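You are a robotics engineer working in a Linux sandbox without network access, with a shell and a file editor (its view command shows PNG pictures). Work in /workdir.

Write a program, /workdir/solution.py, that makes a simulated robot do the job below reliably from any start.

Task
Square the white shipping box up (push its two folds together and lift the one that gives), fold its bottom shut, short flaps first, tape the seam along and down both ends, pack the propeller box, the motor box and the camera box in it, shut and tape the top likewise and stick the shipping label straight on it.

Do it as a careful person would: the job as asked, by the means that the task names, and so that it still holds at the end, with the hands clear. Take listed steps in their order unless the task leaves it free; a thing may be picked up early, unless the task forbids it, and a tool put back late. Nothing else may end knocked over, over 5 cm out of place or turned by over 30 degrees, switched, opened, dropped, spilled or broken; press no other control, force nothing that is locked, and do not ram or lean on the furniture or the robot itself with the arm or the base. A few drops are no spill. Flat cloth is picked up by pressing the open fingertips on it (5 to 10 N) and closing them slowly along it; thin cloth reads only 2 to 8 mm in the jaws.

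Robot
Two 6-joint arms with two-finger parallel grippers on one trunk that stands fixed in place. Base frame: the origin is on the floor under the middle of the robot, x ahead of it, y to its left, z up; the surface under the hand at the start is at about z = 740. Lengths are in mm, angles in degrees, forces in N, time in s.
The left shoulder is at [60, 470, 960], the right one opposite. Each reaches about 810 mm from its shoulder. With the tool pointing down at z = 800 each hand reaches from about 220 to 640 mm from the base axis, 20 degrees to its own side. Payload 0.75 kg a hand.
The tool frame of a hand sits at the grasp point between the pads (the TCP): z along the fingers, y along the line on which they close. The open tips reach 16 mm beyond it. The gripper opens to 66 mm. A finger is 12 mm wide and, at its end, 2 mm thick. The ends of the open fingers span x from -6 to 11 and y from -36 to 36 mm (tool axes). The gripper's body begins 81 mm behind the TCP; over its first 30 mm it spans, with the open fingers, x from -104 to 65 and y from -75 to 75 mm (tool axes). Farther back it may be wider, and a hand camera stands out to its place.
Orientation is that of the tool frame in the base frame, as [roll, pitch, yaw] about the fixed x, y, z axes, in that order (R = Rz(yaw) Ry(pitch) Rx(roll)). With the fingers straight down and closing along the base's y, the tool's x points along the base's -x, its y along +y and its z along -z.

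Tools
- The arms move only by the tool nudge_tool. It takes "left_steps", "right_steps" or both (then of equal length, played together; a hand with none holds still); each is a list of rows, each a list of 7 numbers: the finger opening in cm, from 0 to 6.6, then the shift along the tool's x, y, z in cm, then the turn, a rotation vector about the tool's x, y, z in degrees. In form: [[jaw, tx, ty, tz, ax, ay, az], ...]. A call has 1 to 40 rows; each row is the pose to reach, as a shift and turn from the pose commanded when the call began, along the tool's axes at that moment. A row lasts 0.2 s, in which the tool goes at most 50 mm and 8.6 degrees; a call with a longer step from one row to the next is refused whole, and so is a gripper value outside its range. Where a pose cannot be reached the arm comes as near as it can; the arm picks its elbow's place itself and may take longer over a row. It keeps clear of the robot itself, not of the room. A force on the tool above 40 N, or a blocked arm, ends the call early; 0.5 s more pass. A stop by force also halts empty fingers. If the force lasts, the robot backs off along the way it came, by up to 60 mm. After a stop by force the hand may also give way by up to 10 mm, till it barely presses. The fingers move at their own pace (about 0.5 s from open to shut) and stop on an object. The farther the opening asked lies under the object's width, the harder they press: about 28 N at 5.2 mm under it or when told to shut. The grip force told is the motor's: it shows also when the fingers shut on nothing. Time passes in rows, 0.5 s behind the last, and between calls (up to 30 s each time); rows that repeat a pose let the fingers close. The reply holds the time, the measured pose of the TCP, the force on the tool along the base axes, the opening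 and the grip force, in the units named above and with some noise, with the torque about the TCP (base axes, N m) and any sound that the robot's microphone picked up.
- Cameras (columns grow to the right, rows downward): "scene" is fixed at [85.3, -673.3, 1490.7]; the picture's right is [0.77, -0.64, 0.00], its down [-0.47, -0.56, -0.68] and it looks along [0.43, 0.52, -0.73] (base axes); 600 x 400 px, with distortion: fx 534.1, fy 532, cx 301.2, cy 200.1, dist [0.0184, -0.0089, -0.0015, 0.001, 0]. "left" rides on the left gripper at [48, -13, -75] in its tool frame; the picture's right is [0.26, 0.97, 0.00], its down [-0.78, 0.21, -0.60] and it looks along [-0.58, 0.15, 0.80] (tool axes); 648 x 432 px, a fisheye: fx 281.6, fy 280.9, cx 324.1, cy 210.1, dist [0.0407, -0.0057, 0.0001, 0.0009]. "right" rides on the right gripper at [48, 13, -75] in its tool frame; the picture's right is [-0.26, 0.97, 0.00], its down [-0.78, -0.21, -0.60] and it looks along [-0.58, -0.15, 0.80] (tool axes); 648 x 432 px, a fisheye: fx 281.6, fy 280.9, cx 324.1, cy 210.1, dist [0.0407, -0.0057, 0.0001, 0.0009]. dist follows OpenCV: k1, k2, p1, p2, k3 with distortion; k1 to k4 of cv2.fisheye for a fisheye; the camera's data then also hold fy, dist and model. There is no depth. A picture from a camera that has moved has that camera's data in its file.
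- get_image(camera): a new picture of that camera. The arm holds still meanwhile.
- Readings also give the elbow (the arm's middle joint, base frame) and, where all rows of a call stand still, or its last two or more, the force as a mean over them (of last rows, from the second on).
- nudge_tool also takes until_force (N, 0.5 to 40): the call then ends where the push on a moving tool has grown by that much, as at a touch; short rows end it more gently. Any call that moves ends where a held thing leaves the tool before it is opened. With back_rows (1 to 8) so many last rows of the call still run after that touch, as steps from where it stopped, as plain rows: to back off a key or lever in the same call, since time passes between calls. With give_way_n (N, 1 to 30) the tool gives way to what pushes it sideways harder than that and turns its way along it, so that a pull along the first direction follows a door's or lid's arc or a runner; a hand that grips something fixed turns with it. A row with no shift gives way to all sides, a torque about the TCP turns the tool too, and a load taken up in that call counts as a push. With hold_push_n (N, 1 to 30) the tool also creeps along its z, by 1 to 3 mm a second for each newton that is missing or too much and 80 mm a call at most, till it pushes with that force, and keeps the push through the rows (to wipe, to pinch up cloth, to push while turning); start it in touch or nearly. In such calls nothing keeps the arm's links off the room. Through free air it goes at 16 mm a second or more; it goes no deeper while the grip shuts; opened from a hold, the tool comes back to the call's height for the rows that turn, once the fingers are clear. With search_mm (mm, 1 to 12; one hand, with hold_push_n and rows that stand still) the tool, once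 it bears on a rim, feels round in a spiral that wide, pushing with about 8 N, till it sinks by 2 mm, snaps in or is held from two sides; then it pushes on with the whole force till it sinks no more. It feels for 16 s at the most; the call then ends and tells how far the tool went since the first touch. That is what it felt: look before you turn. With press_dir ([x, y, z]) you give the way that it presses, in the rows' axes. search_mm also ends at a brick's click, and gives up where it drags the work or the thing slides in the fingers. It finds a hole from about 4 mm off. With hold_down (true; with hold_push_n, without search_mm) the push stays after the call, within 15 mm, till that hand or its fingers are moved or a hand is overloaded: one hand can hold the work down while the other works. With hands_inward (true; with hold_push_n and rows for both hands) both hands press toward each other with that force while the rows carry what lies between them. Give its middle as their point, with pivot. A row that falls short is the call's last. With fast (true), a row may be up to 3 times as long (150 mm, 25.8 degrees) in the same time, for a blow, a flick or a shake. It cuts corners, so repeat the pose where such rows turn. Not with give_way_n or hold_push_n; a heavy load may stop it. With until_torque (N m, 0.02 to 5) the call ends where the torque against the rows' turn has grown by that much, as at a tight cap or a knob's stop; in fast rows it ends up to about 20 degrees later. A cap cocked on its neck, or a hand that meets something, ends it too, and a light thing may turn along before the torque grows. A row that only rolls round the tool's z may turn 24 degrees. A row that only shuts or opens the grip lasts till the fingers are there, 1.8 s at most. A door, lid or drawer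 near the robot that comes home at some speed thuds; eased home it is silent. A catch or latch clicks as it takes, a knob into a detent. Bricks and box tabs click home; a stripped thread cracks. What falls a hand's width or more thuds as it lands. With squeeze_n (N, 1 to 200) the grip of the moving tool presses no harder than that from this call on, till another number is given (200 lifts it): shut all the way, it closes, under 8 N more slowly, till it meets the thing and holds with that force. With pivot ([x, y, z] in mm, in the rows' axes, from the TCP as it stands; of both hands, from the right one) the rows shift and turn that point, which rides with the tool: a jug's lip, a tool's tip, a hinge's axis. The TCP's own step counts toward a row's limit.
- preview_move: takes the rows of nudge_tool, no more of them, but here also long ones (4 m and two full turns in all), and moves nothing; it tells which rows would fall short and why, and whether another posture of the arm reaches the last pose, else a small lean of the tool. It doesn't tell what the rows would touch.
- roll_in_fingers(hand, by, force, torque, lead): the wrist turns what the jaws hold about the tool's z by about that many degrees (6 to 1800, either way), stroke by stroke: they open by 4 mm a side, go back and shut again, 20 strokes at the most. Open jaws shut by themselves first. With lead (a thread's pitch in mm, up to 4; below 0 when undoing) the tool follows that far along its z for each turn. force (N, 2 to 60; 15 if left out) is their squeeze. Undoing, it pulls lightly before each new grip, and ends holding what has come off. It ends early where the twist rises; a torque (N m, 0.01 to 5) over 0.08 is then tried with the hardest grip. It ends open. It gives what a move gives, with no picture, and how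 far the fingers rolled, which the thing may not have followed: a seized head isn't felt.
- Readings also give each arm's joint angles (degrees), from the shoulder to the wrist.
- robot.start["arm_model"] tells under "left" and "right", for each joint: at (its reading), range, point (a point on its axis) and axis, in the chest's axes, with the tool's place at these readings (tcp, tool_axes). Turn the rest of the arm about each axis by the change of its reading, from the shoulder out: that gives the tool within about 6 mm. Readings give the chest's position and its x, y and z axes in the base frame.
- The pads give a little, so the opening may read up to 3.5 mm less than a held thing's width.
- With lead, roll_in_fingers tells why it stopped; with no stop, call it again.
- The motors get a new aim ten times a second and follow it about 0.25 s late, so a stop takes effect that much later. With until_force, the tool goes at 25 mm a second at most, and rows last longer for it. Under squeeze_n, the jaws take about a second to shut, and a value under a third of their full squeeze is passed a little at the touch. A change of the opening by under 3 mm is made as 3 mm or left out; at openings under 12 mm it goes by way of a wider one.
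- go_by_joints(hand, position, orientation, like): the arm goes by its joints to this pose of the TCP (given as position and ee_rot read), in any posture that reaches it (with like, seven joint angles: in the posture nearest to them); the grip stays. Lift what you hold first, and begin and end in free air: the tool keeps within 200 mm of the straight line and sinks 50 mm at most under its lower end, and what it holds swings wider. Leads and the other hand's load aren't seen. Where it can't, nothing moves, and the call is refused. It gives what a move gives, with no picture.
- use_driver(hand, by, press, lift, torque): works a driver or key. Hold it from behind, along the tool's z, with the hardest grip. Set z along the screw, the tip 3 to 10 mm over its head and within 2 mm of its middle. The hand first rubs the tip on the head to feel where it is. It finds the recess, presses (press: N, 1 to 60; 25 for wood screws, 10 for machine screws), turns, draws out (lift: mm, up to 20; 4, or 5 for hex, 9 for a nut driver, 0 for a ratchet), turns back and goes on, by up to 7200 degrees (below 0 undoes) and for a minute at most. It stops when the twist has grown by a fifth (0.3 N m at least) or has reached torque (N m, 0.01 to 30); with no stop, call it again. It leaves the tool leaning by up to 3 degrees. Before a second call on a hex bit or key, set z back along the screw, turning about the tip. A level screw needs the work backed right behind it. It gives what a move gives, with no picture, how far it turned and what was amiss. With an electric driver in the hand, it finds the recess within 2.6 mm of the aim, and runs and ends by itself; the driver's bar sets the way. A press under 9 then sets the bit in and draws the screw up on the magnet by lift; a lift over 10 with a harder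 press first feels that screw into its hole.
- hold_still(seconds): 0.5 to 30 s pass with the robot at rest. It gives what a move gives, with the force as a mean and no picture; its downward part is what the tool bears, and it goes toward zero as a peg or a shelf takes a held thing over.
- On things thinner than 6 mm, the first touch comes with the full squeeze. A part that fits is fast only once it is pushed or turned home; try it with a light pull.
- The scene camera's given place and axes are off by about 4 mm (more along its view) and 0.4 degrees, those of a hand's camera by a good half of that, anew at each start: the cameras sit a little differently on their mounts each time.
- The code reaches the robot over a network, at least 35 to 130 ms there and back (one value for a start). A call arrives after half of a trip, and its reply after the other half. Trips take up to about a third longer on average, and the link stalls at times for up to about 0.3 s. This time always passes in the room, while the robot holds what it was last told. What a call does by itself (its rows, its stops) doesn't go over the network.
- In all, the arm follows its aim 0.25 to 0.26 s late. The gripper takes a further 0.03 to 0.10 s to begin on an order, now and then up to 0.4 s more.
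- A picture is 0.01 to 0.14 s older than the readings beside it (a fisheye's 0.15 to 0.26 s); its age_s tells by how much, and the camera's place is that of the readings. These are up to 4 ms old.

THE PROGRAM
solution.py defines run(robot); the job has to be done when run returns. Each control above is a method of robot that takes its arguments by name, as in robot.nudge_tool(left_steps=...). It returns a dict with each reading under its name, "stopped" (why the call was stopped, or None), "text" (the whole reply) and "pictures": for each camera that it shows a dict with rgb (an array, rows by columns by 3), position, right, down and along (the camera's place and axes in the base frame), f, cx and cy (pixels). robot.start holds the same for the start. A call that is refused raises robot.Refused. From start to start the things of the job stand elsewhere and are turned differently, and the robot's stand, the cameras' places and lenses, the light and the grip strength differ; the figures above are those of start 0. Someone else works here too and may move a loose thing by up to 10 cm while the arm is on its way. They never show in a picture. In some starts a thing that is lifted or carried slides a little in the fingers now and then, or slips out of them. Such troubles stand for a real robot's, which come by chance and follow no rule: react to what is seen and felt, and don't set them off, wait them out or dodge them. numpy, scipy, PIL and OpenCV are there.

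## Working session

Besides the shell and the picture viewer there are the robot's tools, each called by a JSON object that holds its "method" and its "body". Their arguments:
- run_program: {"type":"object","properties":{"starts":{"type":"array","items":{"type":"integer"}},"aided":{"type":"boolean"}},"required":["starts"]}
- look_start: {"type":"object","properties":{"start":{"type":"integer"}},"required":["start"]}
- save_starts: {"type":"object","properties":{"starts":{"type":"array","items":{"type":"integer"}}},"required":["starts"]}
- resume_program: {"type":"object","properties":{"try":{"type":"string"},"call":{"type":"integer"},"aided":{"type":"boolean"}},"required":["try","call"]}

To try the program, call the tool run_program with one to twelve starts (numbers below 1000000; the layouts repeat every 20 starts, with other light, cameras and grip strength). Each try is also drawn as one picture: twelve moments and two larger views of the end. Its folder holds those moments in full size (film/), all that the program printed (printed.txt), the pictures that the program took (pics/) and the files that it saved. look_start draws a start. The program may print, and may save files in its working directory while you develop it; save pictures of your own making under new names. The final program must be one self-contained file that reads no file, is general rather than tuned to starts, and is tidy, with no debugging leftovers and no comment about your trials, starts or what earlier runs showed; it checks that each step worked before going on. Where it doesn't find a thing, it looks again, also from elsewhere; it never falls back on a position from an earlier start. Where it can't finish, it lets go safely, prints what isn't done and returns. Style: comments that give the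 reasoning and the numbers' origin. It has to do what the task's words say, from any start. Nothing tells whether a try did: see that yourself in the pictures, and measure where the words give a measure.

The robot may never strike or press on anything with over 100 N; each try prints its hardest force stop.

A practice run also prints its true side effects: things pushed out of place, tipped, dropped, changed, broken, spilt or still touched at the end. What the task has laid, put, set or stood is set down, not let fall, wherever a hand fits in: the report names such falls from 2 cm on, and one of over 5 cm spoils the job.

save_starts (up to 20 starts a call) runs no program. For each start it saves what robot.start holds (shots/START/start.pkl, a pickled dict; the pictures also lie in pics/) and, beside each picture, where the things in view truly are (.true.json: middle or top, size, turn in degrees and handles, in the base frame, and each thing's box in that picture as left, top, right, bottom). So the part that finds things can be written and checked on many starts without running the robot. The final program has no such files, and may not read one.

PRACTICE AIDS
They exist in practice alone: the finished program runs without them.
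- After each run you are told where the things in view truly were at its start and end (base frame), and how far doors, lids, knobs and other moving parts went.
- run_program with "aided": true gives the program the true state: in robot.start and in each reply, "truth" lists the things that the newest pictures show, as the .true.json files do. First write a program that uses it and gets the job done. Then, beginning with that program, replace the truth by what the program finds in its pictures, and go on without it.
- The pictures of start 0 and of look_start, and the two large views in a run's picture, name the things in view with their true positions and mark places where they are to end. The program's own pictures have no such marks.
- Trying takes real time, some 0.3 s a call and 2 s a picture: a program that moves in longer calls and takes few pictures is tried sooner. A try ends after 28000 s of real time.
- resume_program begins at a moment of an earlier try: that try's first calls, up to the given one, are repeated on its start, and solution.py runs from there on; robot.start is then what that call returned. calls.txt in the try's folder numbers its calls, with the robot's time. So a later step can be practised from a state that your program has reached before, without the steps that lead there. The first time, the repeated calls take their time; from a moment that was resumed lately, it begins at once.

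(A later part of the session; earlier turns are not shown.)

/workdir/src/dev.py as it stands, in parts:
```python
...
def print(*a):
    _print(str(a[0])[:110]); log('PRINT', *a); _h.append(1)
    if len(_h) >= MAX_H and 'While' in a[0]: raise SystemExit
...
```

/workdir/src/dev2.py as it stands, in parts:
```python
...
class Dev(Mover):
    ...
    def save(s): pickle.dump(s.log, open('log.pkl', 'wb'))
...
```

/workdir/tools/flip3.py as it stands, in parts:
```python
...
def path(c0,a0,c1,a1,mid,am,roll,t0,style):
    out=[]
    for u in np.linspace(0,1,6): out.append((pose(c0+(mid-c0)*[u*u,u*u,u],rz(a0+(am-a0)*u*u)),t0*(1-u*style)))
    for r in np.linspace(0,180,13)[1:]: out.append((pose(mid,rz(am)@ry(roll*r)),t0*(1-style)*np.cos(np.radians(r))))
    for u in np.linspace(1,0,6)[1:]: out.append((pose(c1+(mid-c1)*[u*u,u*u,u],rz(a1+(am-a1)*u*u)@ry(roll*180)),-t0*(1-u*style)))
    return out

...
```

View /workdir/runs/179_start203/film.png

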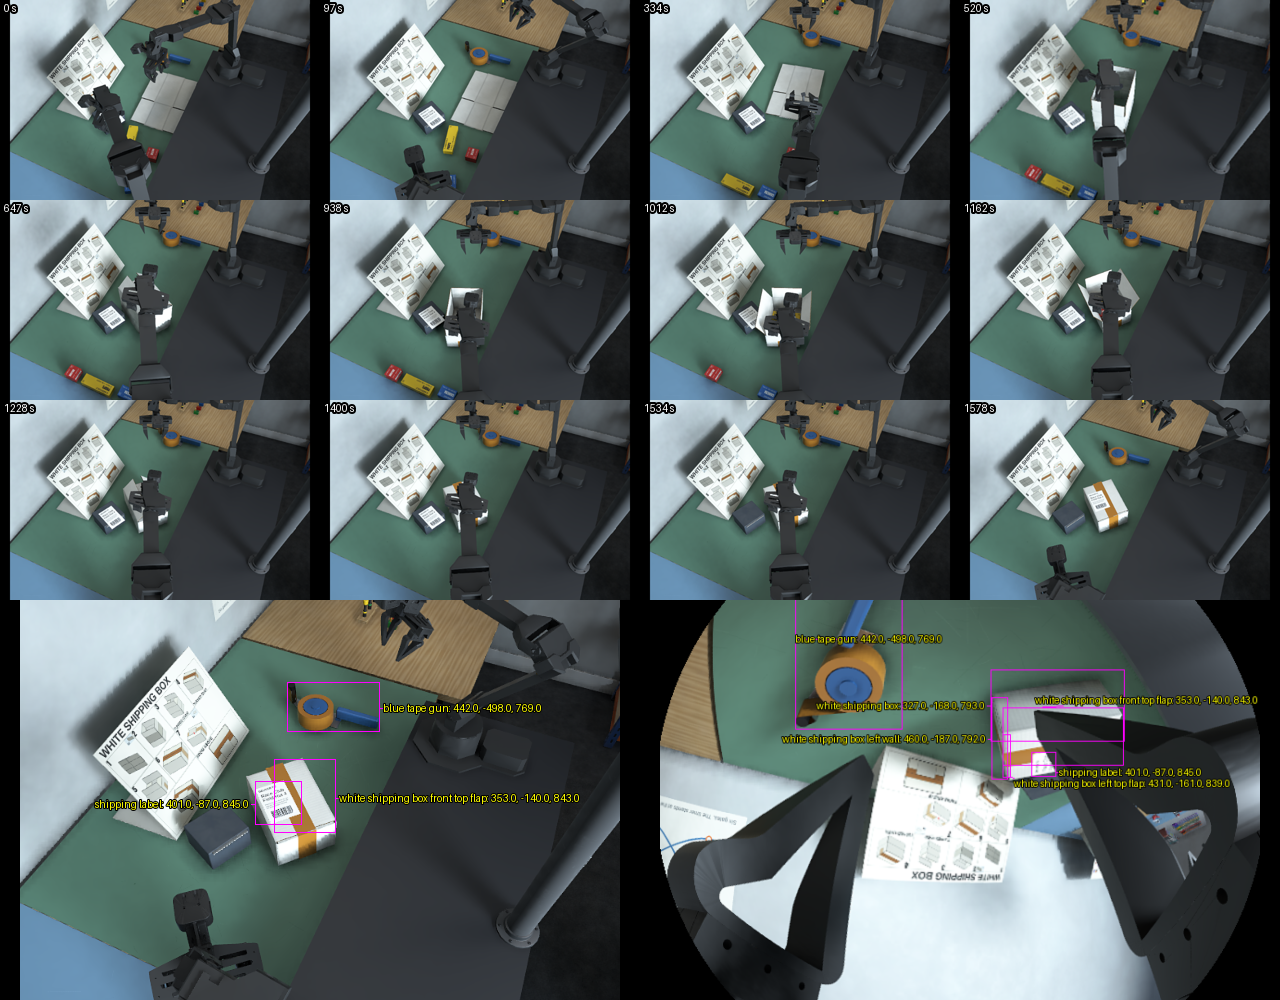

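```bash
cd /workdir && rm -f v/m.png && python3 - <<'E'
from PIL import Image, ImageDraw
import glob
ims=[]
for s in range(200,210):
    f=sorted(glob.glob(f'runs/179_start{s}/film/11_*'))[0]
    im=Image.open(f).convert('RGB'); ImageDraw.Draw(im).text((3,3),str(s),fill=(255,255,0)); ims.append(im)
W=Image.new('RGB',(640*3,400*4))
for k,i in enumerate(ims): W.paste(i,((k%3)*640,(k//3)*400))
W.save('v/m.png')
E
cat final/9job.py
```

```text
# ---------------------------------------------------------------------------------------------------------------
# The job

CREASED, HALF_SHUT, SHUT, FLARED = 86.0, 45.0, 90.0, -32.0    # where flaps rest after each treatment
SQUARING_PLACE, WORK_PLACE = vec(360, -60, 10), vec(360, -45, 48)    # near these, both arms reach the box best
TRIES = 8


class Job(Planner):
    def __init__(self, robot):
        super().__init__(robot)
        self.outcomes, self.gun_home, self.skew, self.aside = [], None, None, 9
        self.pinch, self.fold_tried, self.taped, self.labelled = 22, False, set(), False

    def change_box(self, outcomes, action, *arguments):
        """Does something to the box, and looks which of the possible outcomes has come about. Gives the pictures."""
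        self.handling, self.outcomes = self.box, [*outcomes, self.box.at()]
        self.do(action, self.box, *arguments)
        return self.look_at_box()

    def evidence(self, shots, guess, others):
        """Either way up the box has the same outline, but a seam that is shut or known to be taped has to show its tape."""
        taped = isinstance(guess, Box) and (guess.stance in self.taped or guess.is_shut())
        return super().evidence(shots, guess, others) + (1000 * (share(shots, guess.tape_track()[0][0], TAPE) - 0.4) if taped else 0)

    def look_at_box(self):
        outcomes, self.outcomes = self.outcomes, []
        return self.look(self.box, *outcomes)

    def make_room(self, work, around, transport, *details):
        """Sees to it that `work`, a function of the box that gives orders, has room: moves the box, parks the wares."""
        box = self.box
        # A box is set down a few mm off its aim; only a lack of room is worth moving it again.
        for need in (FAIR, 2, -1):
            room = self.room_for(work, box)
            there = room < need and self.site(work, box, around, transport, *details)
            if not there or self.room_for(work, there) < room + 3:
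                break
            self.clear([(self.cleared(), transport, box, there, *details), *work(there)], there)
            self.change_box([there], transport, there, *details)
        self.clear(work(box), box)

    def gun_room(self, gun):
        return self.rehearse(self.space([self.gun]), SCANT, pick, gun, "right", GUN_GRASP).room

    def gun_spot(self):
        """The place farthest to the right at which the gun can be taken for taping."""
        for y, x, turn in itertools.product(range(-700, -400, 20), range(400, 600, 20), (10, 0, 20, 30)):
            there = self.gun.at(x, y, turn, stance="plate")
            if self.inside_mat(np.vstack([corners for corners, _ in there.solids()])) > 0 and self.gun_room(there) > AMPLE:
                return there
        return self.gun_home

    def gun_is_ready(self):
        in_the_way = self.box.stance == "lying" and self.gun.where.value[1] > self.gun_spot().where.value[1] + 60
        return len(self.taped) == 2 or not in_the_way and self.gun.rests_on("plate") and self.gun_room(self.gun) > 0

    def gun_is_home(self):
        far, turned = gap(self.gun.frame(), self.gun_home.frame())
        return far < 25 and turned < 12 and not self.gun.lost

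    def heaving_spot(self):
        """A place in the middle of the free mat where the hanging gun can be laid down."""
        gun, space = self.gun, self.space([self.gun])
        start = self.best(self.scant, space, heave, gun, None)
        for turn, x, y in itertools.product((10, 50, -30, 90, -90), (420, 380, 460), (-540, -480, -600)) if start else []:
            there = gun.at(x, y, turn, stance="plate")
            if self.inside_mat([there.where.value]) > 60 and self.best(min(FAIR, start.room - 3), space, heave, gun, there):
                return there
        raise NoRoom("no room to turn the tape gun over")

    def move_gun(self, there):
        gun = self.handling = self.gun
        if gun.stance in ("roller", "roll"):
            self.do(topple, gun)
            gun.rest("plate")
        elif gun.stance == "plate" and self.best(self.scant, self.space([gun]), pick, gun, "right", PLAIN_GUN_GRASP):
            self.take(gun, "right", PLAIN_GUN_GRASP)
            self.lay(gun, there.frame())
        else:
            there = self.heaving_spot()
            self.do(heave, gun, there)
            gun.become(there)
        self.look(gun)

    def open_box(self):
        box, space = self.box, self.cleared()
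        self.make_room(lambda b: [(space, open_up, b), (space, stand_up, b.at(corner=35), None)], box.where.value[:3], slide)
        self.change_box([box.at(corner=corner) for corner in (35, 25, 45, 14)], open_up)

    def stand_box(self):
        box, space = self.box, self.cleared()
        self.make_room(lambda b: [(space, stand_up, b, None)], box.where.value[:3], slide)

        def work(b):
            return [(space, carry, b, b.at(corner=90), 137)]

        there = self.site(work, box.at(corner=box.corner + 10, stance="on flaps"), SQUARING_PLACE, stand_up)
        if not there:
            raise NoRoom("no room to stand the box up")
        self.clear([(space, stand_up, box, there), *work(there)], there)
        self.change_box([there, there.at(corner=box.corner), box.at(corner=2)], stand_up, there)

    def square_box(self):
        # Bent corners spring back by 47 degrees.
        box, space, bend = self.box, self.cleared(), 90 + 47 * np.sign(90 - self.box.corner)
        self.make_room(lambda b: [(space, carry, b, b.at(corner=90), bend)], SQUARING_PLACE, carry, None)
        self.change_box([box.at(corner=90), box.at(corner=80)], carry, box.at(corner=90), bend)

    def shutting(self, box, first=0):
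        """The orders that shut the box's upper end, from the `first` on, and the one that gets it away afterwards."""
        space, shut = self.cleared(), box.at(flaps=SHUT)
        return [(space, crease, box, 22), (space, fold, box), (space, tape, box, self.gun),
                (space, flip, shut, self.aside) if box.stance == "on flaps" else (space, shove, shut, None)][first:]

    def crease_short_flaps(self):
        box = self.box
        self.make_room(self.shutting, WORK_PLACE, *((carry, None) if box.flaps.value[:2].max() < 12 else (shove,)))
        outcomes = [box.at(flaps=[*short, *box.flaps.value[2:]]) for short in itertools.product((CREASED, 20), repeat=2)]
        # Flaps that were creased before, but not enough, get a tighter pinch.
        self.pinch = max(12, self.pinch - 5) if box.flaps.value[:2].min() > 70 else 22
        self.fold_tried = False
        self.change_box(outcomes, crease, self.pinch)

    @staticmethod
    def folded(box):
        """Each long flap either stays half shut or has not been creased."""
        return [box.at(flaps=[CREASED, CREASED, *long]) for long in itertools.product((HALF_SHUT, 8), repeat=2)]

    def fold_long_flaps(self):
        box = self.box
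        self.make_room(lambda b: self.shutting(b, 1), box.where.value[:3], shove)
        self.fold_tried = True
        self.change_box(self.folded(box), fold)

    def note_if_taped(self):
        """Looks at the seam and at both ends of a shut box; if an end cannot be seen, the tape's sound has to do."""
        box = self.box
        if box.is_shut():
            track = box.tape_track()
            shots = self.views([box.rim()[:3, 3]] * 2) + self.views(*zip(*[(points.mean(axis=0), heading(-outward)) for points, outward in track[1:]]))
            if min(share(shots, points, TAPE, outward, unseen=1) for points, outward in track) > 0.85:
                self.taped.add(box.stance)

    def tape_seam(self):
        box, gun, place = self.box, self.gun, self.gun.frame()
        self.make_room(lambda b: self.shutting(b, 2), box.where.value[:3], shove)
        # The gun is taken only if there is room to use it.
        self.way(tape, box, gun, touching=[gun])
        self.take(gun, "right", GUN_GRASP)
        self.hold("right", gun, GUN_GRASP)
        self.outcomes = [box.at(flaps=SHUT), *self.folded(box)]
        self.do(tape, box, gun)
        box.flaps.expect(SHUT)
        self.lay(gun, place)
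        self.look_at_box()
        self.note_if_taped()

    def turn_over(self):
        box, space = self.box, self.cleared()

        def upright(b):
            return b.at(corner=180 - b.corner, stance="on bottom", flaps=0)

        self.make_room(lambda b: [(space, flip, b, self.aside), (space, carry, upright(b), None, None)], box.where.value[:3], shove)
        self.change_box([upright(box)], flip, self.aside)
        # Should it not have tipped, it is taken farther from its middle.
        self.aside += 4

    def packing(self, box):
        space = self.cleared()
        return [(space, flare, box)] * bool(box.flaps.value[2:].max() > -20) + [(space, stow, box, ware) for ware in self.wares if not ware.packed]

    def flare_long_flaps(self):
        box = self.box
        self.make_room(self.packing, WORK_PLACE, carry, None)
        self.change_box([box.at(flaps=[0, 0, *long]) for long in itertools.product((FLARED, -10), repeat=2)], flare)

    def pack(self, ware):
        self.make_room(self.packing, WORK_PLACE, carry, None)
        self.handling, grasps = ware, self.grasps(self.space([ware]), self.scant, ware)
        if not grasps:
            raise NoRoom(f"no room to pick up the {ware.name}")
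        self.take(ware, *grasps[0])
        self.do(stow, self.box, ware)
        if not self.note_if_packed(ware, [self.shoot("left"), *self.look_at_box()]):
            raise Hindered(f"the {ware.name} is not to be seen in the box")

    def note_if_packed(self, ware, shots):
        """The smallest ware covers 8 percent of the box's floor; lettering and shade take up to half of that."""
        ware.packed = share(shots, self.box.floor_points(), ware.colour) > 0.02
        if ware.packed:
            self.things.remove(ware)
        return ware.packed

    def stick_label(self):
        box, label, space = self.box, self.label, self.cleared()
        if not label.holder:
            free = [box, label, self.feeder, *self.wares]
            self.skew = next((skew for skew in (-30, -15, 0, -45) if self.best(FAIR, self.space(free), peel, label, skew)), -30)
            self.make_room(lambda b: [(self.space(free, [b]), peel, label, self.skew), (space, stick, b, label, self.skew)], box.where.value[:3], shove)
            self.handling = label
            self.do(peel, label, self.skew, touching=[self.feeder])
        shots = self.change_box([], stick, label, self.skew)
        # The label hides the tape on its side of the seam.
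        self.labelled = share(shots, apply(box.rim(), [(x, y, CARD) for x in (4, 10) for y in range(-40, 41, 10)]), TAPE) < 0.2
        if self.labelled:
            self.things.remove(label)

    def steps(self):
        """Each step with the test of whether it is done."""
        box, turned = self.box, self.box.stance == "on bottom"
        short, long = box.flaps.value[:2], box.flaps.value[2:]
        # Long flaps that both stay upright have jammed on short ones that stand too high.
        jammed = self.fold_tried and long.max() < 28

        def shutting(end, stance, past):
            return [(f"fold the {end}'s short flaps", past or stance in self.taped or short.min() > 70 and not jammed, self.crease_short_flaps),
                    (f"fold the {end}'s long flaps", past or stance in self.taped or long.min() > 28, self.fold_long_flaps),
                    (f"tape the {end}", past or stance in self.taped, self.tape_seam)]

        return [("lay the tape gun ready", self.gun_is_ready(), lambda: self.move_gun(self.gun_spot())),
                ("open the flat box", box.stance != "lying" or box.corner > 18, self.open_box),
                ("stand the box bottom up", box.stance != "lying", self.stand_box),
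                ("square the box", turned or short.min() > 70 or abs(box.corner - 90) < 4, self.square_box),
                *shutting("bottom", "on flaps", turned),
                ("turn the box over", turned, self.turn_over),
                ("bend the long top flaps out", turned and (long.max() < -20 or self.wares[-1].packed), self.flare_long_flaps),
                *((f"pack the {ware.name}", ware.packed, functools.partial(self.pack, ware)) for ware in self.wares),
                *((name, turned and done, act) for name, done, act in shutting("top", "on bottom", False)),
                ("stick the label on", self.labelled, self.stick_label),
                ("put the tape gun back", self.gun_is_home(), lambda: self.move_gun(self.gun_home))]

    def let_go(self):
        """Draws both hands back from whatever they touch, and puts back what they hold."""
        for arm in self.arms.values():
            if arm.held and arm.opening < arm.held.width - 8:
                arm.held.set_free()
        self.grip(**{h: min(OPEN, arm.opening + 12) for h, arm in self.arms.items() if not arm.held})
        # The tape gun goes far enough for its tape to be cut, while the left hand still holds the box down.
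        for h, arm in reversed(self.arms.items()):
            arm.goal = arm.pose
            if self.space().gap(self.balls(h)) < 10:
                away = shifted(arm.goal, (130 if arm.held is self.gun else 60) * unit(Z - 0.5 * arm.goal[:3, 2]))
                if self.rehearse(Space(self.fixed), SCANT, lambda bot: bot.travel(**{h: away})).room > SCANT:
                    self.move(**{h: away}, step=6)
        if self.handling.holder and self.handling is not self.label:
            self.lay(self.handling, self.handling.at().frame())

    def recover(self):
        """After a hindrance: lets go, and looks how far the step has got and where the thing that it handled now is."""
        self.let_go()
        thing, shots = self.handling, self.look_at_box()
        if thing in self.wares and self.box.stance == "on bottom" and self.note_if_packed(thing, shots):
            return
        if thing is not self.box and not thing.holder:
            # The job can go on until the thing is needed again.
            with contextlib.suppress(GiveUp):
                self.look(thing)
        if self.box.stance not in self.taped:
            self.note_if_taped()

    def attempt(self, name, act):
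        self.handling = self.box
        for action in (act, self.recover, self.recover):
            try:
                return action()
            except Hindered as why:
                print(f"While trying to {name}: {why}.")
                # The rehearsals' balls and blocks are larger than the parts, so a little less room may still do.
                self.scant -= 4 * isinstance(why, NoRoom)
                if isinstance(why, Moved):
                    self.outcomes, self.fold_tried = [], False
        raise GiveUp(f"could not {name}")

    def work(self):
        """Always takes the first step that is not done, so that one that has come undone is done again."""
        tries = collections.Counter()
        while True:
            name, act = next(((name, act) for name, done, act in self.steps() if not done), (None, None))
            if not name:
                return
            if not tries[name]:
                self.scant, self.doubted = SCANT, []
            tries[name] += 1
            if tries[name] > TRIES:
                raise GiveUp(f"could not {name}")
            self.attempt(name, act)

    def run(self):
        try:
            self.take_over()
            self.survey()
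            self.gun_home = self.gun.at()
            self.work()
            print("The box is packed, taped and labelled.")
        except (GiveUp, Hindered) as why:
            undone = [name for name, done, _ in self.steps() if not done] if self.gun_home else ["everything"]
            print(f"Giving up: {why}. Not done: {'; '.join(undone)}.")
            with contextlib.suppress(Hindered):
                self.let_go()
        with contextlib.suppress(Hindered):
            self.travel(**REST)


def run(robot):
    Job(robot).run()
```

View /workdir/v/m.png

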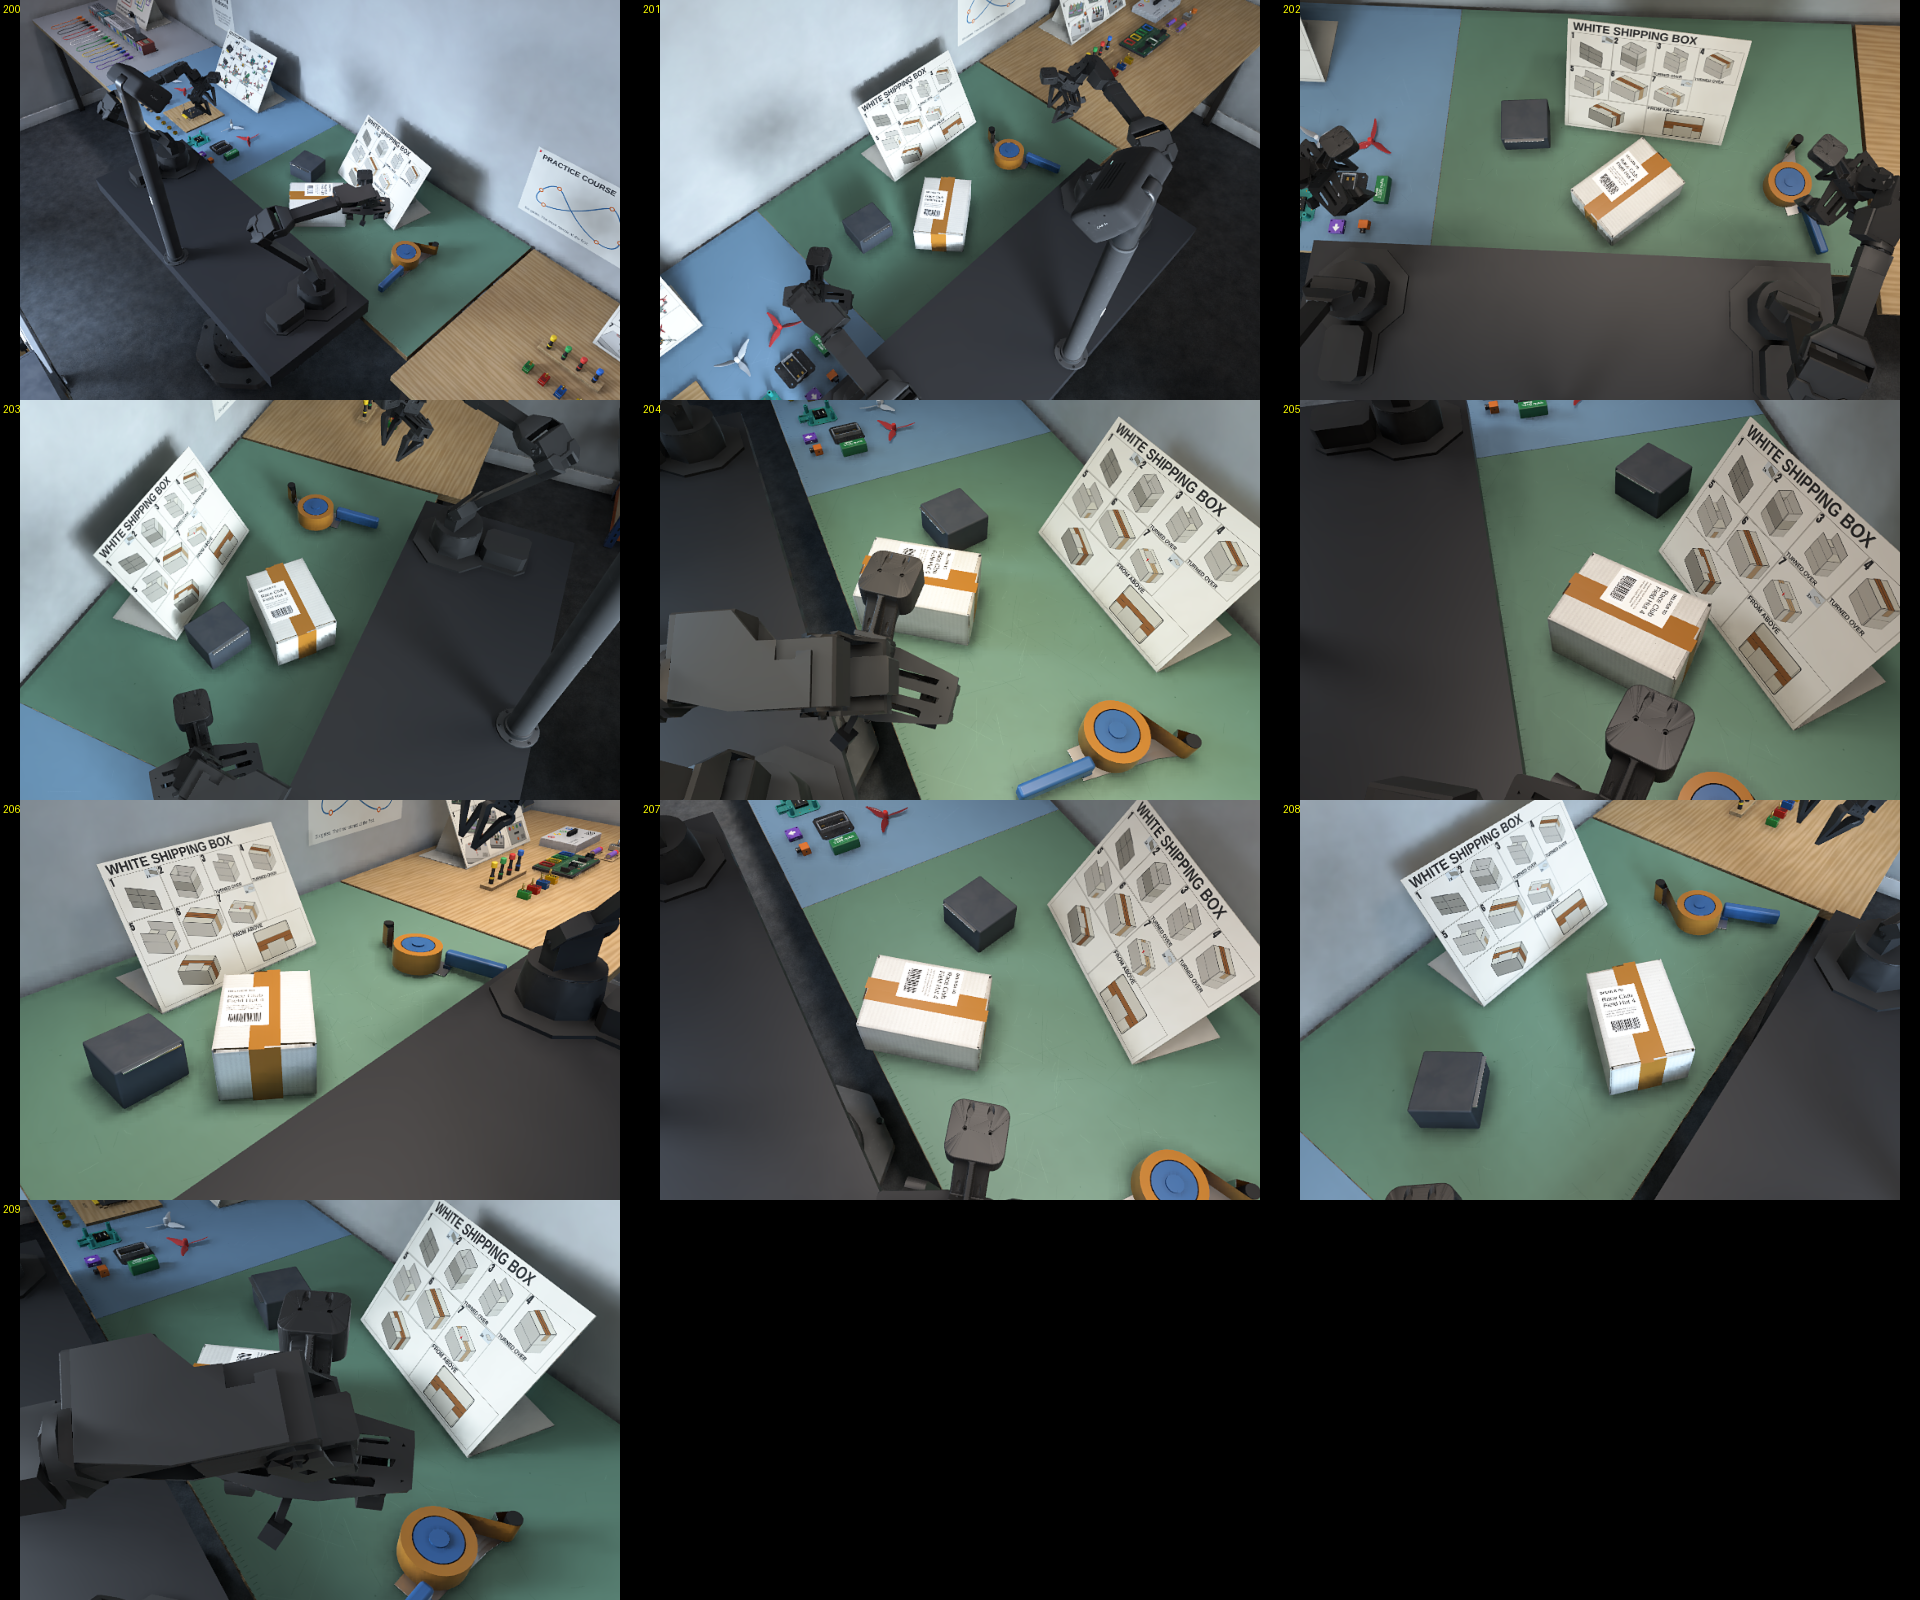

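```bash
cd /workdir && head -30 runs/179_start209/calls.txt | cut -c1-220; grep -n -i "rip" runs/179_start209/calls.txt | cut -c1-200 | head; ls runs/179_start209/pics | head -20; cat runs/179_start209/pics/$(ls runs/179_start209/pics | grep json | sed -n 20p); cat final/7look.py
```

```text
1 0.8 s go_by_joints
2 1.6 s go_by_joints
3 4.9 s nudge_tool
4 8.4 s nudge_tool
5 11.2 s nudge_tool
6 11.3 s get_image
7 13.2 s nudge_tool
8 13.3 s get_image
9 17.4 s nudge_tool
10 17.5 s get_image
11 20.0 s nudge_tool
12 20.1 s get_image
13 23.8 s nudge_tool
14 23.9 s get_image
15 28.4 s nudge_tool
16 28.5 s get_image
17 31.2 s nudge_tool
18 31.3 s get_image
19 37.0 s nudge_tool
20 37.1 s get_image
21 40.0 s nudge_tool
22 40.1 s get_image
23 42.5 s nudge_tool
24 42.6 s get_image
25 46.9 s nudge_tool
26 47.0 s get_image
27 50.1 s nudge_tool
28 52.8 s nudge_tool
29 52.9 s get_image
30 55.5 s nudge_tool
000_left.json
000_left.png
000_right.json
000_right.png
000_scene.json
000_scene.png
007_left.json
007_left.png
009_left.json
009_left.png
012_left.json
012_left.png
014_left.json
014_left.png
017_left.json
017_left.png
019_left.json
019_left.png
022_left.json
022_left.png
{"position": [344.5, 93.3, 1013.0], "right": [0.9993, -0.0251, 0.0278], "down": [-0.0344, -0.9101, 0.4129], "along": [0.0149, -0.4135, -0.9104], "f": 281.6, "cx": 324.1, "cy": 210.1, "fy": 280.9, "dist": [0.0407, -0.0057, 0.0001, 0.0009], "model": "fisheye", "age_s": 0.241}

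# ---------------------------------------------------------------------------------------------------------------
# Looking

# Joint angles from which the hand cameras see the whole mat. They are spread over the postures that the job needs,
# so that each joint's zero error shows, and they keep 100 mm above the table.
SURVEY = {
    "left": [(-16, 21, 112, -89, 81, -38), (-21, 12, 104, -67, 60, -105), (-54, 38, 56, -2, 91, -95), (-67, 38, 65, 17, 87, 7),
             (-39, 43, 50, -41, 91, 40), (-84, 55, 46, 63, 96, 125), (-90, 25, 86, 65, 40, 146), (-91, 8, 116, 69, 64, 90),
             (-54, -6, 131, -18, 19, 87)],
    "right": [(-24, -22, 135, 34, 90, -54), (-23, -17, 144, 62, 49, 104), (-5, 16, 114, 60, 84, 70), (60, 48, 41, 5, 80, 136),
              (61, 10, 109, -10, 34, 12), (68, -26, 152, -66, 36, -10), (45, 34, 74, -9, 111, -49), (70, 50, 52, -45, 113, -135),
              (97, 22, 104, -67, 78, -118)]}
OVERVIEW = {"left": [pose([300, 300, 1040], ry(200)), pose([370, 130, 1050], ry(180))],
            "right": [pose([360, -500, 1040], ry(195)), pose([370, -200, 1060], ry(180))]}
# Until they are found: where things may lie on the table, and where the leaflet may stand at the nearest.
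UNSEEN_THINGS = [block([500, 0, 780], [700, 1600, 100]), block([547, -150, 871], [10, 1260, 282], ry(20)), block([800, -150, 870], [410, 1260, 280])]
# A thing counts as seen if the pictures have edges along this share of its outline; chance gives less than half of it.
# With the second share, no better fit is sought.
SEEN, SURE = 0.4, 0.6


class Looker(Mover):
    """Adds the cameras, and with them the knowledge of where the things are."""

    def __init__(self, robot):
        super().__init__(robot)
        self.mounts = {h: inv(arm.told) @ told_pose(robot.start["pictures"][h]) for h, arm in self.arms.items()}
        # How far each camera sits off its given place.
        self.seats = {"scene": Unknown([4, 4, 6, 0.4, 0.4, 0.4]), **{h: Unknown([2, 2, 3.5, 0.25, 0.25, 0.25]) for h in HANDS}}
        self.wares = [Ware("propeller box", (140, 44, 30), YELLOW, (0, -40, 180, 10, 38)),
                      Ware("motor box", (52, 52, 40), RED, (41, 24, 0, 3, 0)),
                      Ware("camera box", (70, 48, 34), BLUE, (-32, 24, 180, 3, 8))]
        self.box, self.gun, self.label = Box(), Gun(), Label("label")
        self.feeder, self.leaflet = Feeder("label feeder"), Leaflet("leaflet")
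        self.mat, self.doubted = None, []

    def shoot(self, camera):
        picture = self.robot.get_image(camera=camera)["pictures"][camera]
        T, seat, arm = told_pose(picture), self.seats[camera], self.arms.get(camera)
        if arm:
            q = arm.q = ik(camera, T @ inv(self.mounts[camera]))
        # The other arm cannot hide what a hand holds from that hand's camera.
        balls = np.vstack([true_balls(a, a.q, a.opening) for a in ([arm] if arm and arm.held else self.arms.values())])
        if arm:
            return Shot(picture, lambda: arm.pose_at(q) @ self.mounts[camera] @ nudged(seat.value), [arm.errors, seat], balls)
        return Shot(picture, lambda: T @ nudged(seat.value), [seat], balls)

    def others(self, thing):
        return [t for t in self.things if t is not thing]

    def tour(self):
        """Pictures of the whole mat, from all those survey postures that are free."""
        shots = []
        self.travel(**REST)
        for h in HANDS:
            for T in OVERVIEW[h] + [fk(h, q) for q in SURVEY[h]]:
                if not self.things or self.rehearse(self.space(), 20, lambda bot: bot.travel(**{h: T})).room > 20:
                    self.travel(**{h: T})
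                    shots.append(self.shoot(h))
            self.travel(**{h: REST[h]})
        return shots + [self.shoot("scene")]

    def survey(self):
        """Finds all things, and from them the errors of the arms and the cameras."""
        self.fixed, shots = UNSEEN_THINGS, []
        errors = [arm.errors for arm in self.arms.values()] + list(self.seats.values())
        things = [*self.wares, self.box, self.gun, self.label]
        for _ in range(2):
            shots += self.tour()
            rough_fit(shots, self.wares, errors)
            # The boxes, which both hands see, correct the arms so far that the rest can be found.
            for group in (things[:4], things):
                for thing in [thing for thing in (*group, self.leaflet) if thing.met < SURE]:
                    twins = list(seek(shots, thing))
                    for twin in twins:
                        fit(shots, [twin])
                    thing.become(max(twins, key=lambda twin: twin.met))
                fit(shots, group, [self.leaflet], errors)
            missing = [thing.name for thing in things if thing.met < SEEN]
            if not missing:
                break
        else:
            raise GiveUp("cannot find the " + ", ".join(missing))
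        fit(shots, [self.leaflet], things, reaches=WIDE)
        self.feeder.where.expect(self.label.where.value)
        self.things = [*things, self.feeder, self.leaflet]
        cells = np.stack(np.meshgrid(np.arange(100, 900, 10), np.arange(-800, 520, 10), TABLE), axis=3)[:, :, 0]
        kinds = np.array([shot.kind_at(shot.pixels(cells.reshape(-1, 3)).reshape(*cells.shape[:2], 2)) for shot in shots])
        green = (kinds == MAT).sum(axis=0) > 1 + 0.5 * (kinds != UNSEEN).sum(axis=0)
        green = cv2.morphologyEx(green.astype(np.uint8), cv2.MORPH_OPEN, np.ones((4, 4), np.uint8))
        self.mat = cv2.convexHull(cells[green > 0][:, :2].astype(np.float32))
        # Other work, all of it low, lies a hand's width beyond both ends of the mat.
        self.fixed = [block([500, y, TABLE], [1000, 1000, 80]) for y in (self.mat[:, 0, 1].min() - 570, self.mat[:, 0, 1].max() + 570)]

    def inside_mat(self, points):
        """How far inside the mat's edge the outermost point is. The mat ends where the table does."""
        return min(cv2.pointPolygonTest(self.mat, (float(p[0]), float(p[1])), True) for p in points)

    def viewpoint(self, hand, target, azimuth):
        """A free pose from which the hand's camera looks past the fingers at the target, about toward `azimuth`."""
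        space, plain = self.space(), (0, -20, 20, -45, 45)
        stands = [(elevation, *rest) for elevation, swings in ((48, plain), (60, plain), (40, (-60, 60)), (75, plain))
                  for rest in itertools.product((430, 370, 310), swings, (1, -1))]
        for elevation, distance, swing, up in stands:
            sight = lean(azimuth + swing, 90 - elevation)
            T = pose(target - distance * sight, axes_zx(sight, np.cross(up * Z, sight)) @ rx(-7)) @ inv(self.mounts[hand])
            if self.rehearse(space, 25, lambda bot: bot.travel(**{hand: T})).room > 25:
                return T
        return REST[hand]

    def views(self, targets, azimuths=(-60, 105)):
        """Pictures from all cameras; each hand looks at its target."""
        self.jaws(**{h: OPEN for h, arm in self.arms.items() if not arm.held})
        self.travel(**{h: self.viewpoint(h, *aim) for h, *aim in zip(HANDS, targets, azimuths)})
        return [self.shoot(camera) for camera in self.seats]

    def look(self, thing, *guesses):
        """Looks at a thing from both sides and takes the state that fits best. Gives the pictures.

        The guesses are copies of the thing, the likeliest first. Unless one fits well, they are sought all over the mat, at
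        last from many more places.
        """
        guesses, others, found = guesses or thing.guesses(), self.others(thing), []
        thing.become(guesses[0])
        thing.lost = True
        shots = self.views([thing.frame()[:3, 3]] * 2)
        # A thing that may have fallen over has many ways to fit by half, and none that fits as well as it did.
        for effort, enough in enumerate((SURE, SURE, 0.3) if thing.stances else (SURE, SEEN, SEEN)):
            if effort == 2:
                shots, guesses = shots + self.tour(), [*guesses, *thing.leanings()]
            # A ware may be hidden in most pictures; where it is not, it has to show its colour.
            clear = [shot.behind(others, thing.colour) for shot in shots] if thing in self.wares else shots
            for guess in guesses:
                for twin in seek(clear, guess) if effort else [guess.at()]:
                    fit(shots, [twin], others, reaches=WIDE)
                    shows = thing not in self.wares or share(shots, apply(twin.frame(), cuboid(twin.size / 2)), twin.colour) > 0.4
                    found += [(twin, 10 * (guess is guesses[0]))] * int(shows and twin.met > min(enough, SEEN))
            if any(twin.met > enough for twin, _ in found):
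                best, _ = max(found, key=lambda pair: self.evidence(shots, pair[0], others) + pair[1])
                thing.become(best)
                thing.lost = False
                return shots
        raise GiveUp(f"cannot find the {thing.name}")

    def evidence(self, shots, guess, others):
        """Sight lines through the guess count against it where they show the mat, and for it where only it could hide the mat."""
        count = 200 * guess.met
        for shot in shots:
            eye, kind, through = shot.frames()[0][:3, 3], shot.kind[2::4, 2::4].ravel(), shot.covered_by([guess])
            hiding = shot.sight[through & ~shot.covered_by(others) & (kind != MAT) & (kind != UNSEEN) & (shot.sight[:, 2] < 0)]
            count += sum(self.inside_mat([eye + line * (TABLE - eye[2]) / line[2]]) > 0 for line in hiding) - np.sum(through & (kind == MAT))
        return count

    def arrive(self, thing, **poses):
        self.travel(**poses)
        return self.check(thing, [*poses] + ["scene"] * (thing is self.box))

    def check(self, thing, cameras, earlier=()):
        """Checks that a thing is still there, and gives the pictures. A small thing's place is measured anew from them."""
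        shots, guess = [*earlier, *map(self.shoot, cameras)], thing.at()
        fit(shots, [guess], self.others(thing))
        far, turned = gap(guess.frame(), thing.frame())
        if thing is self.box:
            # Either sign alone misleads: the hands hide much of the outline, and card in the shade looks as green as the mat.
            suspect = (guess.met < 0.25 or far > 8 or turned > 4) and share(shots, thing.inner_points(), MAT) > 0.04
        else:
            # It may have been moved between two pictures, so the newest has to show it by itself.
            newest = guess.at()
            fit(shots[-1:], [newest], self.others(thing), reaches=(3,))
            suspect = min(guess.met, newest.met) < SEEN or far > 15
            thing.become(thing.at() if suspect else guess)
        # An alarm is followed by a better look. If that found the thing in its place, the alarm is not raised again.
        if suspect and all((np.array(gap(T, thing.frame())) > [7, 3]).any() for T in self.doubted):
            self.doubted.append(thing.frame())
            raise Moved(f"the {thing.name} seems to have been moved")
        return shots

    def hold(self, hand, thing, grasp):
        """Checks that the hand holds the thing, and gives the grasp as the hand's camera shows it."""
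        on_table = not thing.holder
        self.bear(hand, thing, grasp)
        arm, shot = self.arms[hand], self.shoot(hand)
        if thing is self.label:
            # Its glue keeps it from sliding. It shows only its edge to this camera, but the feeder has to be bare.
            left_behind = thing.at()
            fit([shot], [left_behind])
            if left_behind.met > 0.6:
                thing.set_free()
                raise Hindered("the label is still on its feeder")
            return grasp
        fits = []
        for slid, droop in itertools.product(thing.slides, (0, -12, 12, -24, 24)):
            thing.slip.expect([*ry(droop) @ thing.in_hand[:3, 0] * slid, 0, droop, 0])
            fit([shot], [thing], reaches=WIDE)
            # What seems to be a shift or turn that the jaws forbid is an error of the camera.
            fits.append((thing.met, thing.slip.value * [1, 0, 1, 0, 1, 0] * (thing.met > 0.5)))
            if thing.met > 0.5 and not slid:
                break
        thing.met, slip = max(fits, key=lambda pair: pair[0])
        thing.taken_by(arm, nudged(slip) @ thing.in_hand)
        # If it seems to be sunk into the table, the hand is higher than reckoned and has to set it down lower.
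        thing.sunk = thing.height - thing.frame()[2, 3] if on_table else thing.sunk
        return inv(thing.in_hand)
```

```bash
cd /workdir && cat > tools/verify.py <<'E'
import sys, glob, json, os, re
import numpy as np, cv2
from PIL import Image, ImageDraw
run, starts, out = sys.argv[1], sys.argv[2].split(','), sys.argv[3]
rows=[]
for s in starts:
    d=f'runs/{run}_start{s}/pics'
    fs=sorted(glob.glob(d+'/*.png'), key=lambda f:int(os.path.basename(f).split('_')[0]))
    names=[os.path.basename(f)[:-4].split('_')[1] for f in fs]
    trip=[i for i in range(len(fs)-8) if names[i:i+9]==['scene','left','right']*3]
    def hsv(f): return cv2.cvtColor(cv2.imread(f),cv2.COLOR_BGR2HSV)
    # keep the last of each run of triples
    keep=[i for i in trip if i+3 not in trip]
    pick=[]
    def crop(f,r=110):
        im=Image.open(f).convert('RGB'); c=(324,175); im=im.crop((c[0]-r,c[1]-r,c[0]+r,c[1]+r))
        ImageDraw.Draw(im).text((2,2),s+' '+os.path.basename(f)[:-4],fill=(255,255,0)); return im
    b,t=keep[-2:] if len(keep)>1 else (keep[0],keep[0])
    best=None
    for i in range(b+9,t):
        if names[i]!='left': continue
        h=hsv(fs[i])[60:300,180:470].astype(int); ok=(h[...,1]>110)&(h[...,2]>35)
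        n=min((ok&((h[...,0]<6)|(h[...,0]>172))).sum(),(ok&(abs(h[...,0]-26)<6)).sum(),(ok&(abs(h[...,0]-110)<8)).sum())
        if n>150: best=i
    def packed():
        c=[i for i in range(b+9,t) if names[i:i+4]==['left','scene','left','right']]
        sc=[]
        for i in c:
            h=hsv(fs[i]).astype(int)[40:330,150:500]; ok=(h[...,1]>110)&(h[...,2]>30)
            sc.append(min((ok&((h[...,0]<6)|(h[...,0]>172))).sum(),(ok&(abs(h[...,0]-26)<6)).sum(),(ok&(abs(h[...,0]-110)<8)).sum()))
        return c[int(np.argmax(sc))]
    rows.append([crop(fs[b+7]),crop(fs[b+8]),crop(fs[packed()],140).resize((220,220)),crop(fs[t+7]),crop(fs[t+8]),crop(fs[-2]),crop(fs[-1])])
    print(s,len(keep),[os.path.basename(fs[k]) for k in keep])
W=Image.new('RGB',(220*7,220*len(rows)))
for y,r in enumerate(rows):
    for x,i in enumerate(r): W.paste(i,(220*x,220*y))
W.save(out)
E
rm -f v/m.png v/m2.png; python3 tools/verify.py 179 200,201,202,203,204 v/m.png; python3 tools/verify.py 179 205,206,207,208,209 v/m2.png
```

```text
200 2 ['374_scene.png', '697_scene.png']
201 2 ['396_scene.png', '720_scene.png']
202 2 ['416_scene.png', '755_scene.png']
203 2 ['469_scene.png', '794_scene.png']
204 2 ['404_scene.png', '727_scene.png']
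205 2 ['387_scene.png', '702_scene.png']
206 2 ['398_scene.png', '733_scene.png']
207 2 ['411_scene.png', '793_scene.png']
208 2 ['384_scene.png', '707_scene.png']
209 2 ['380_scene.png', '735_scene.png']
```

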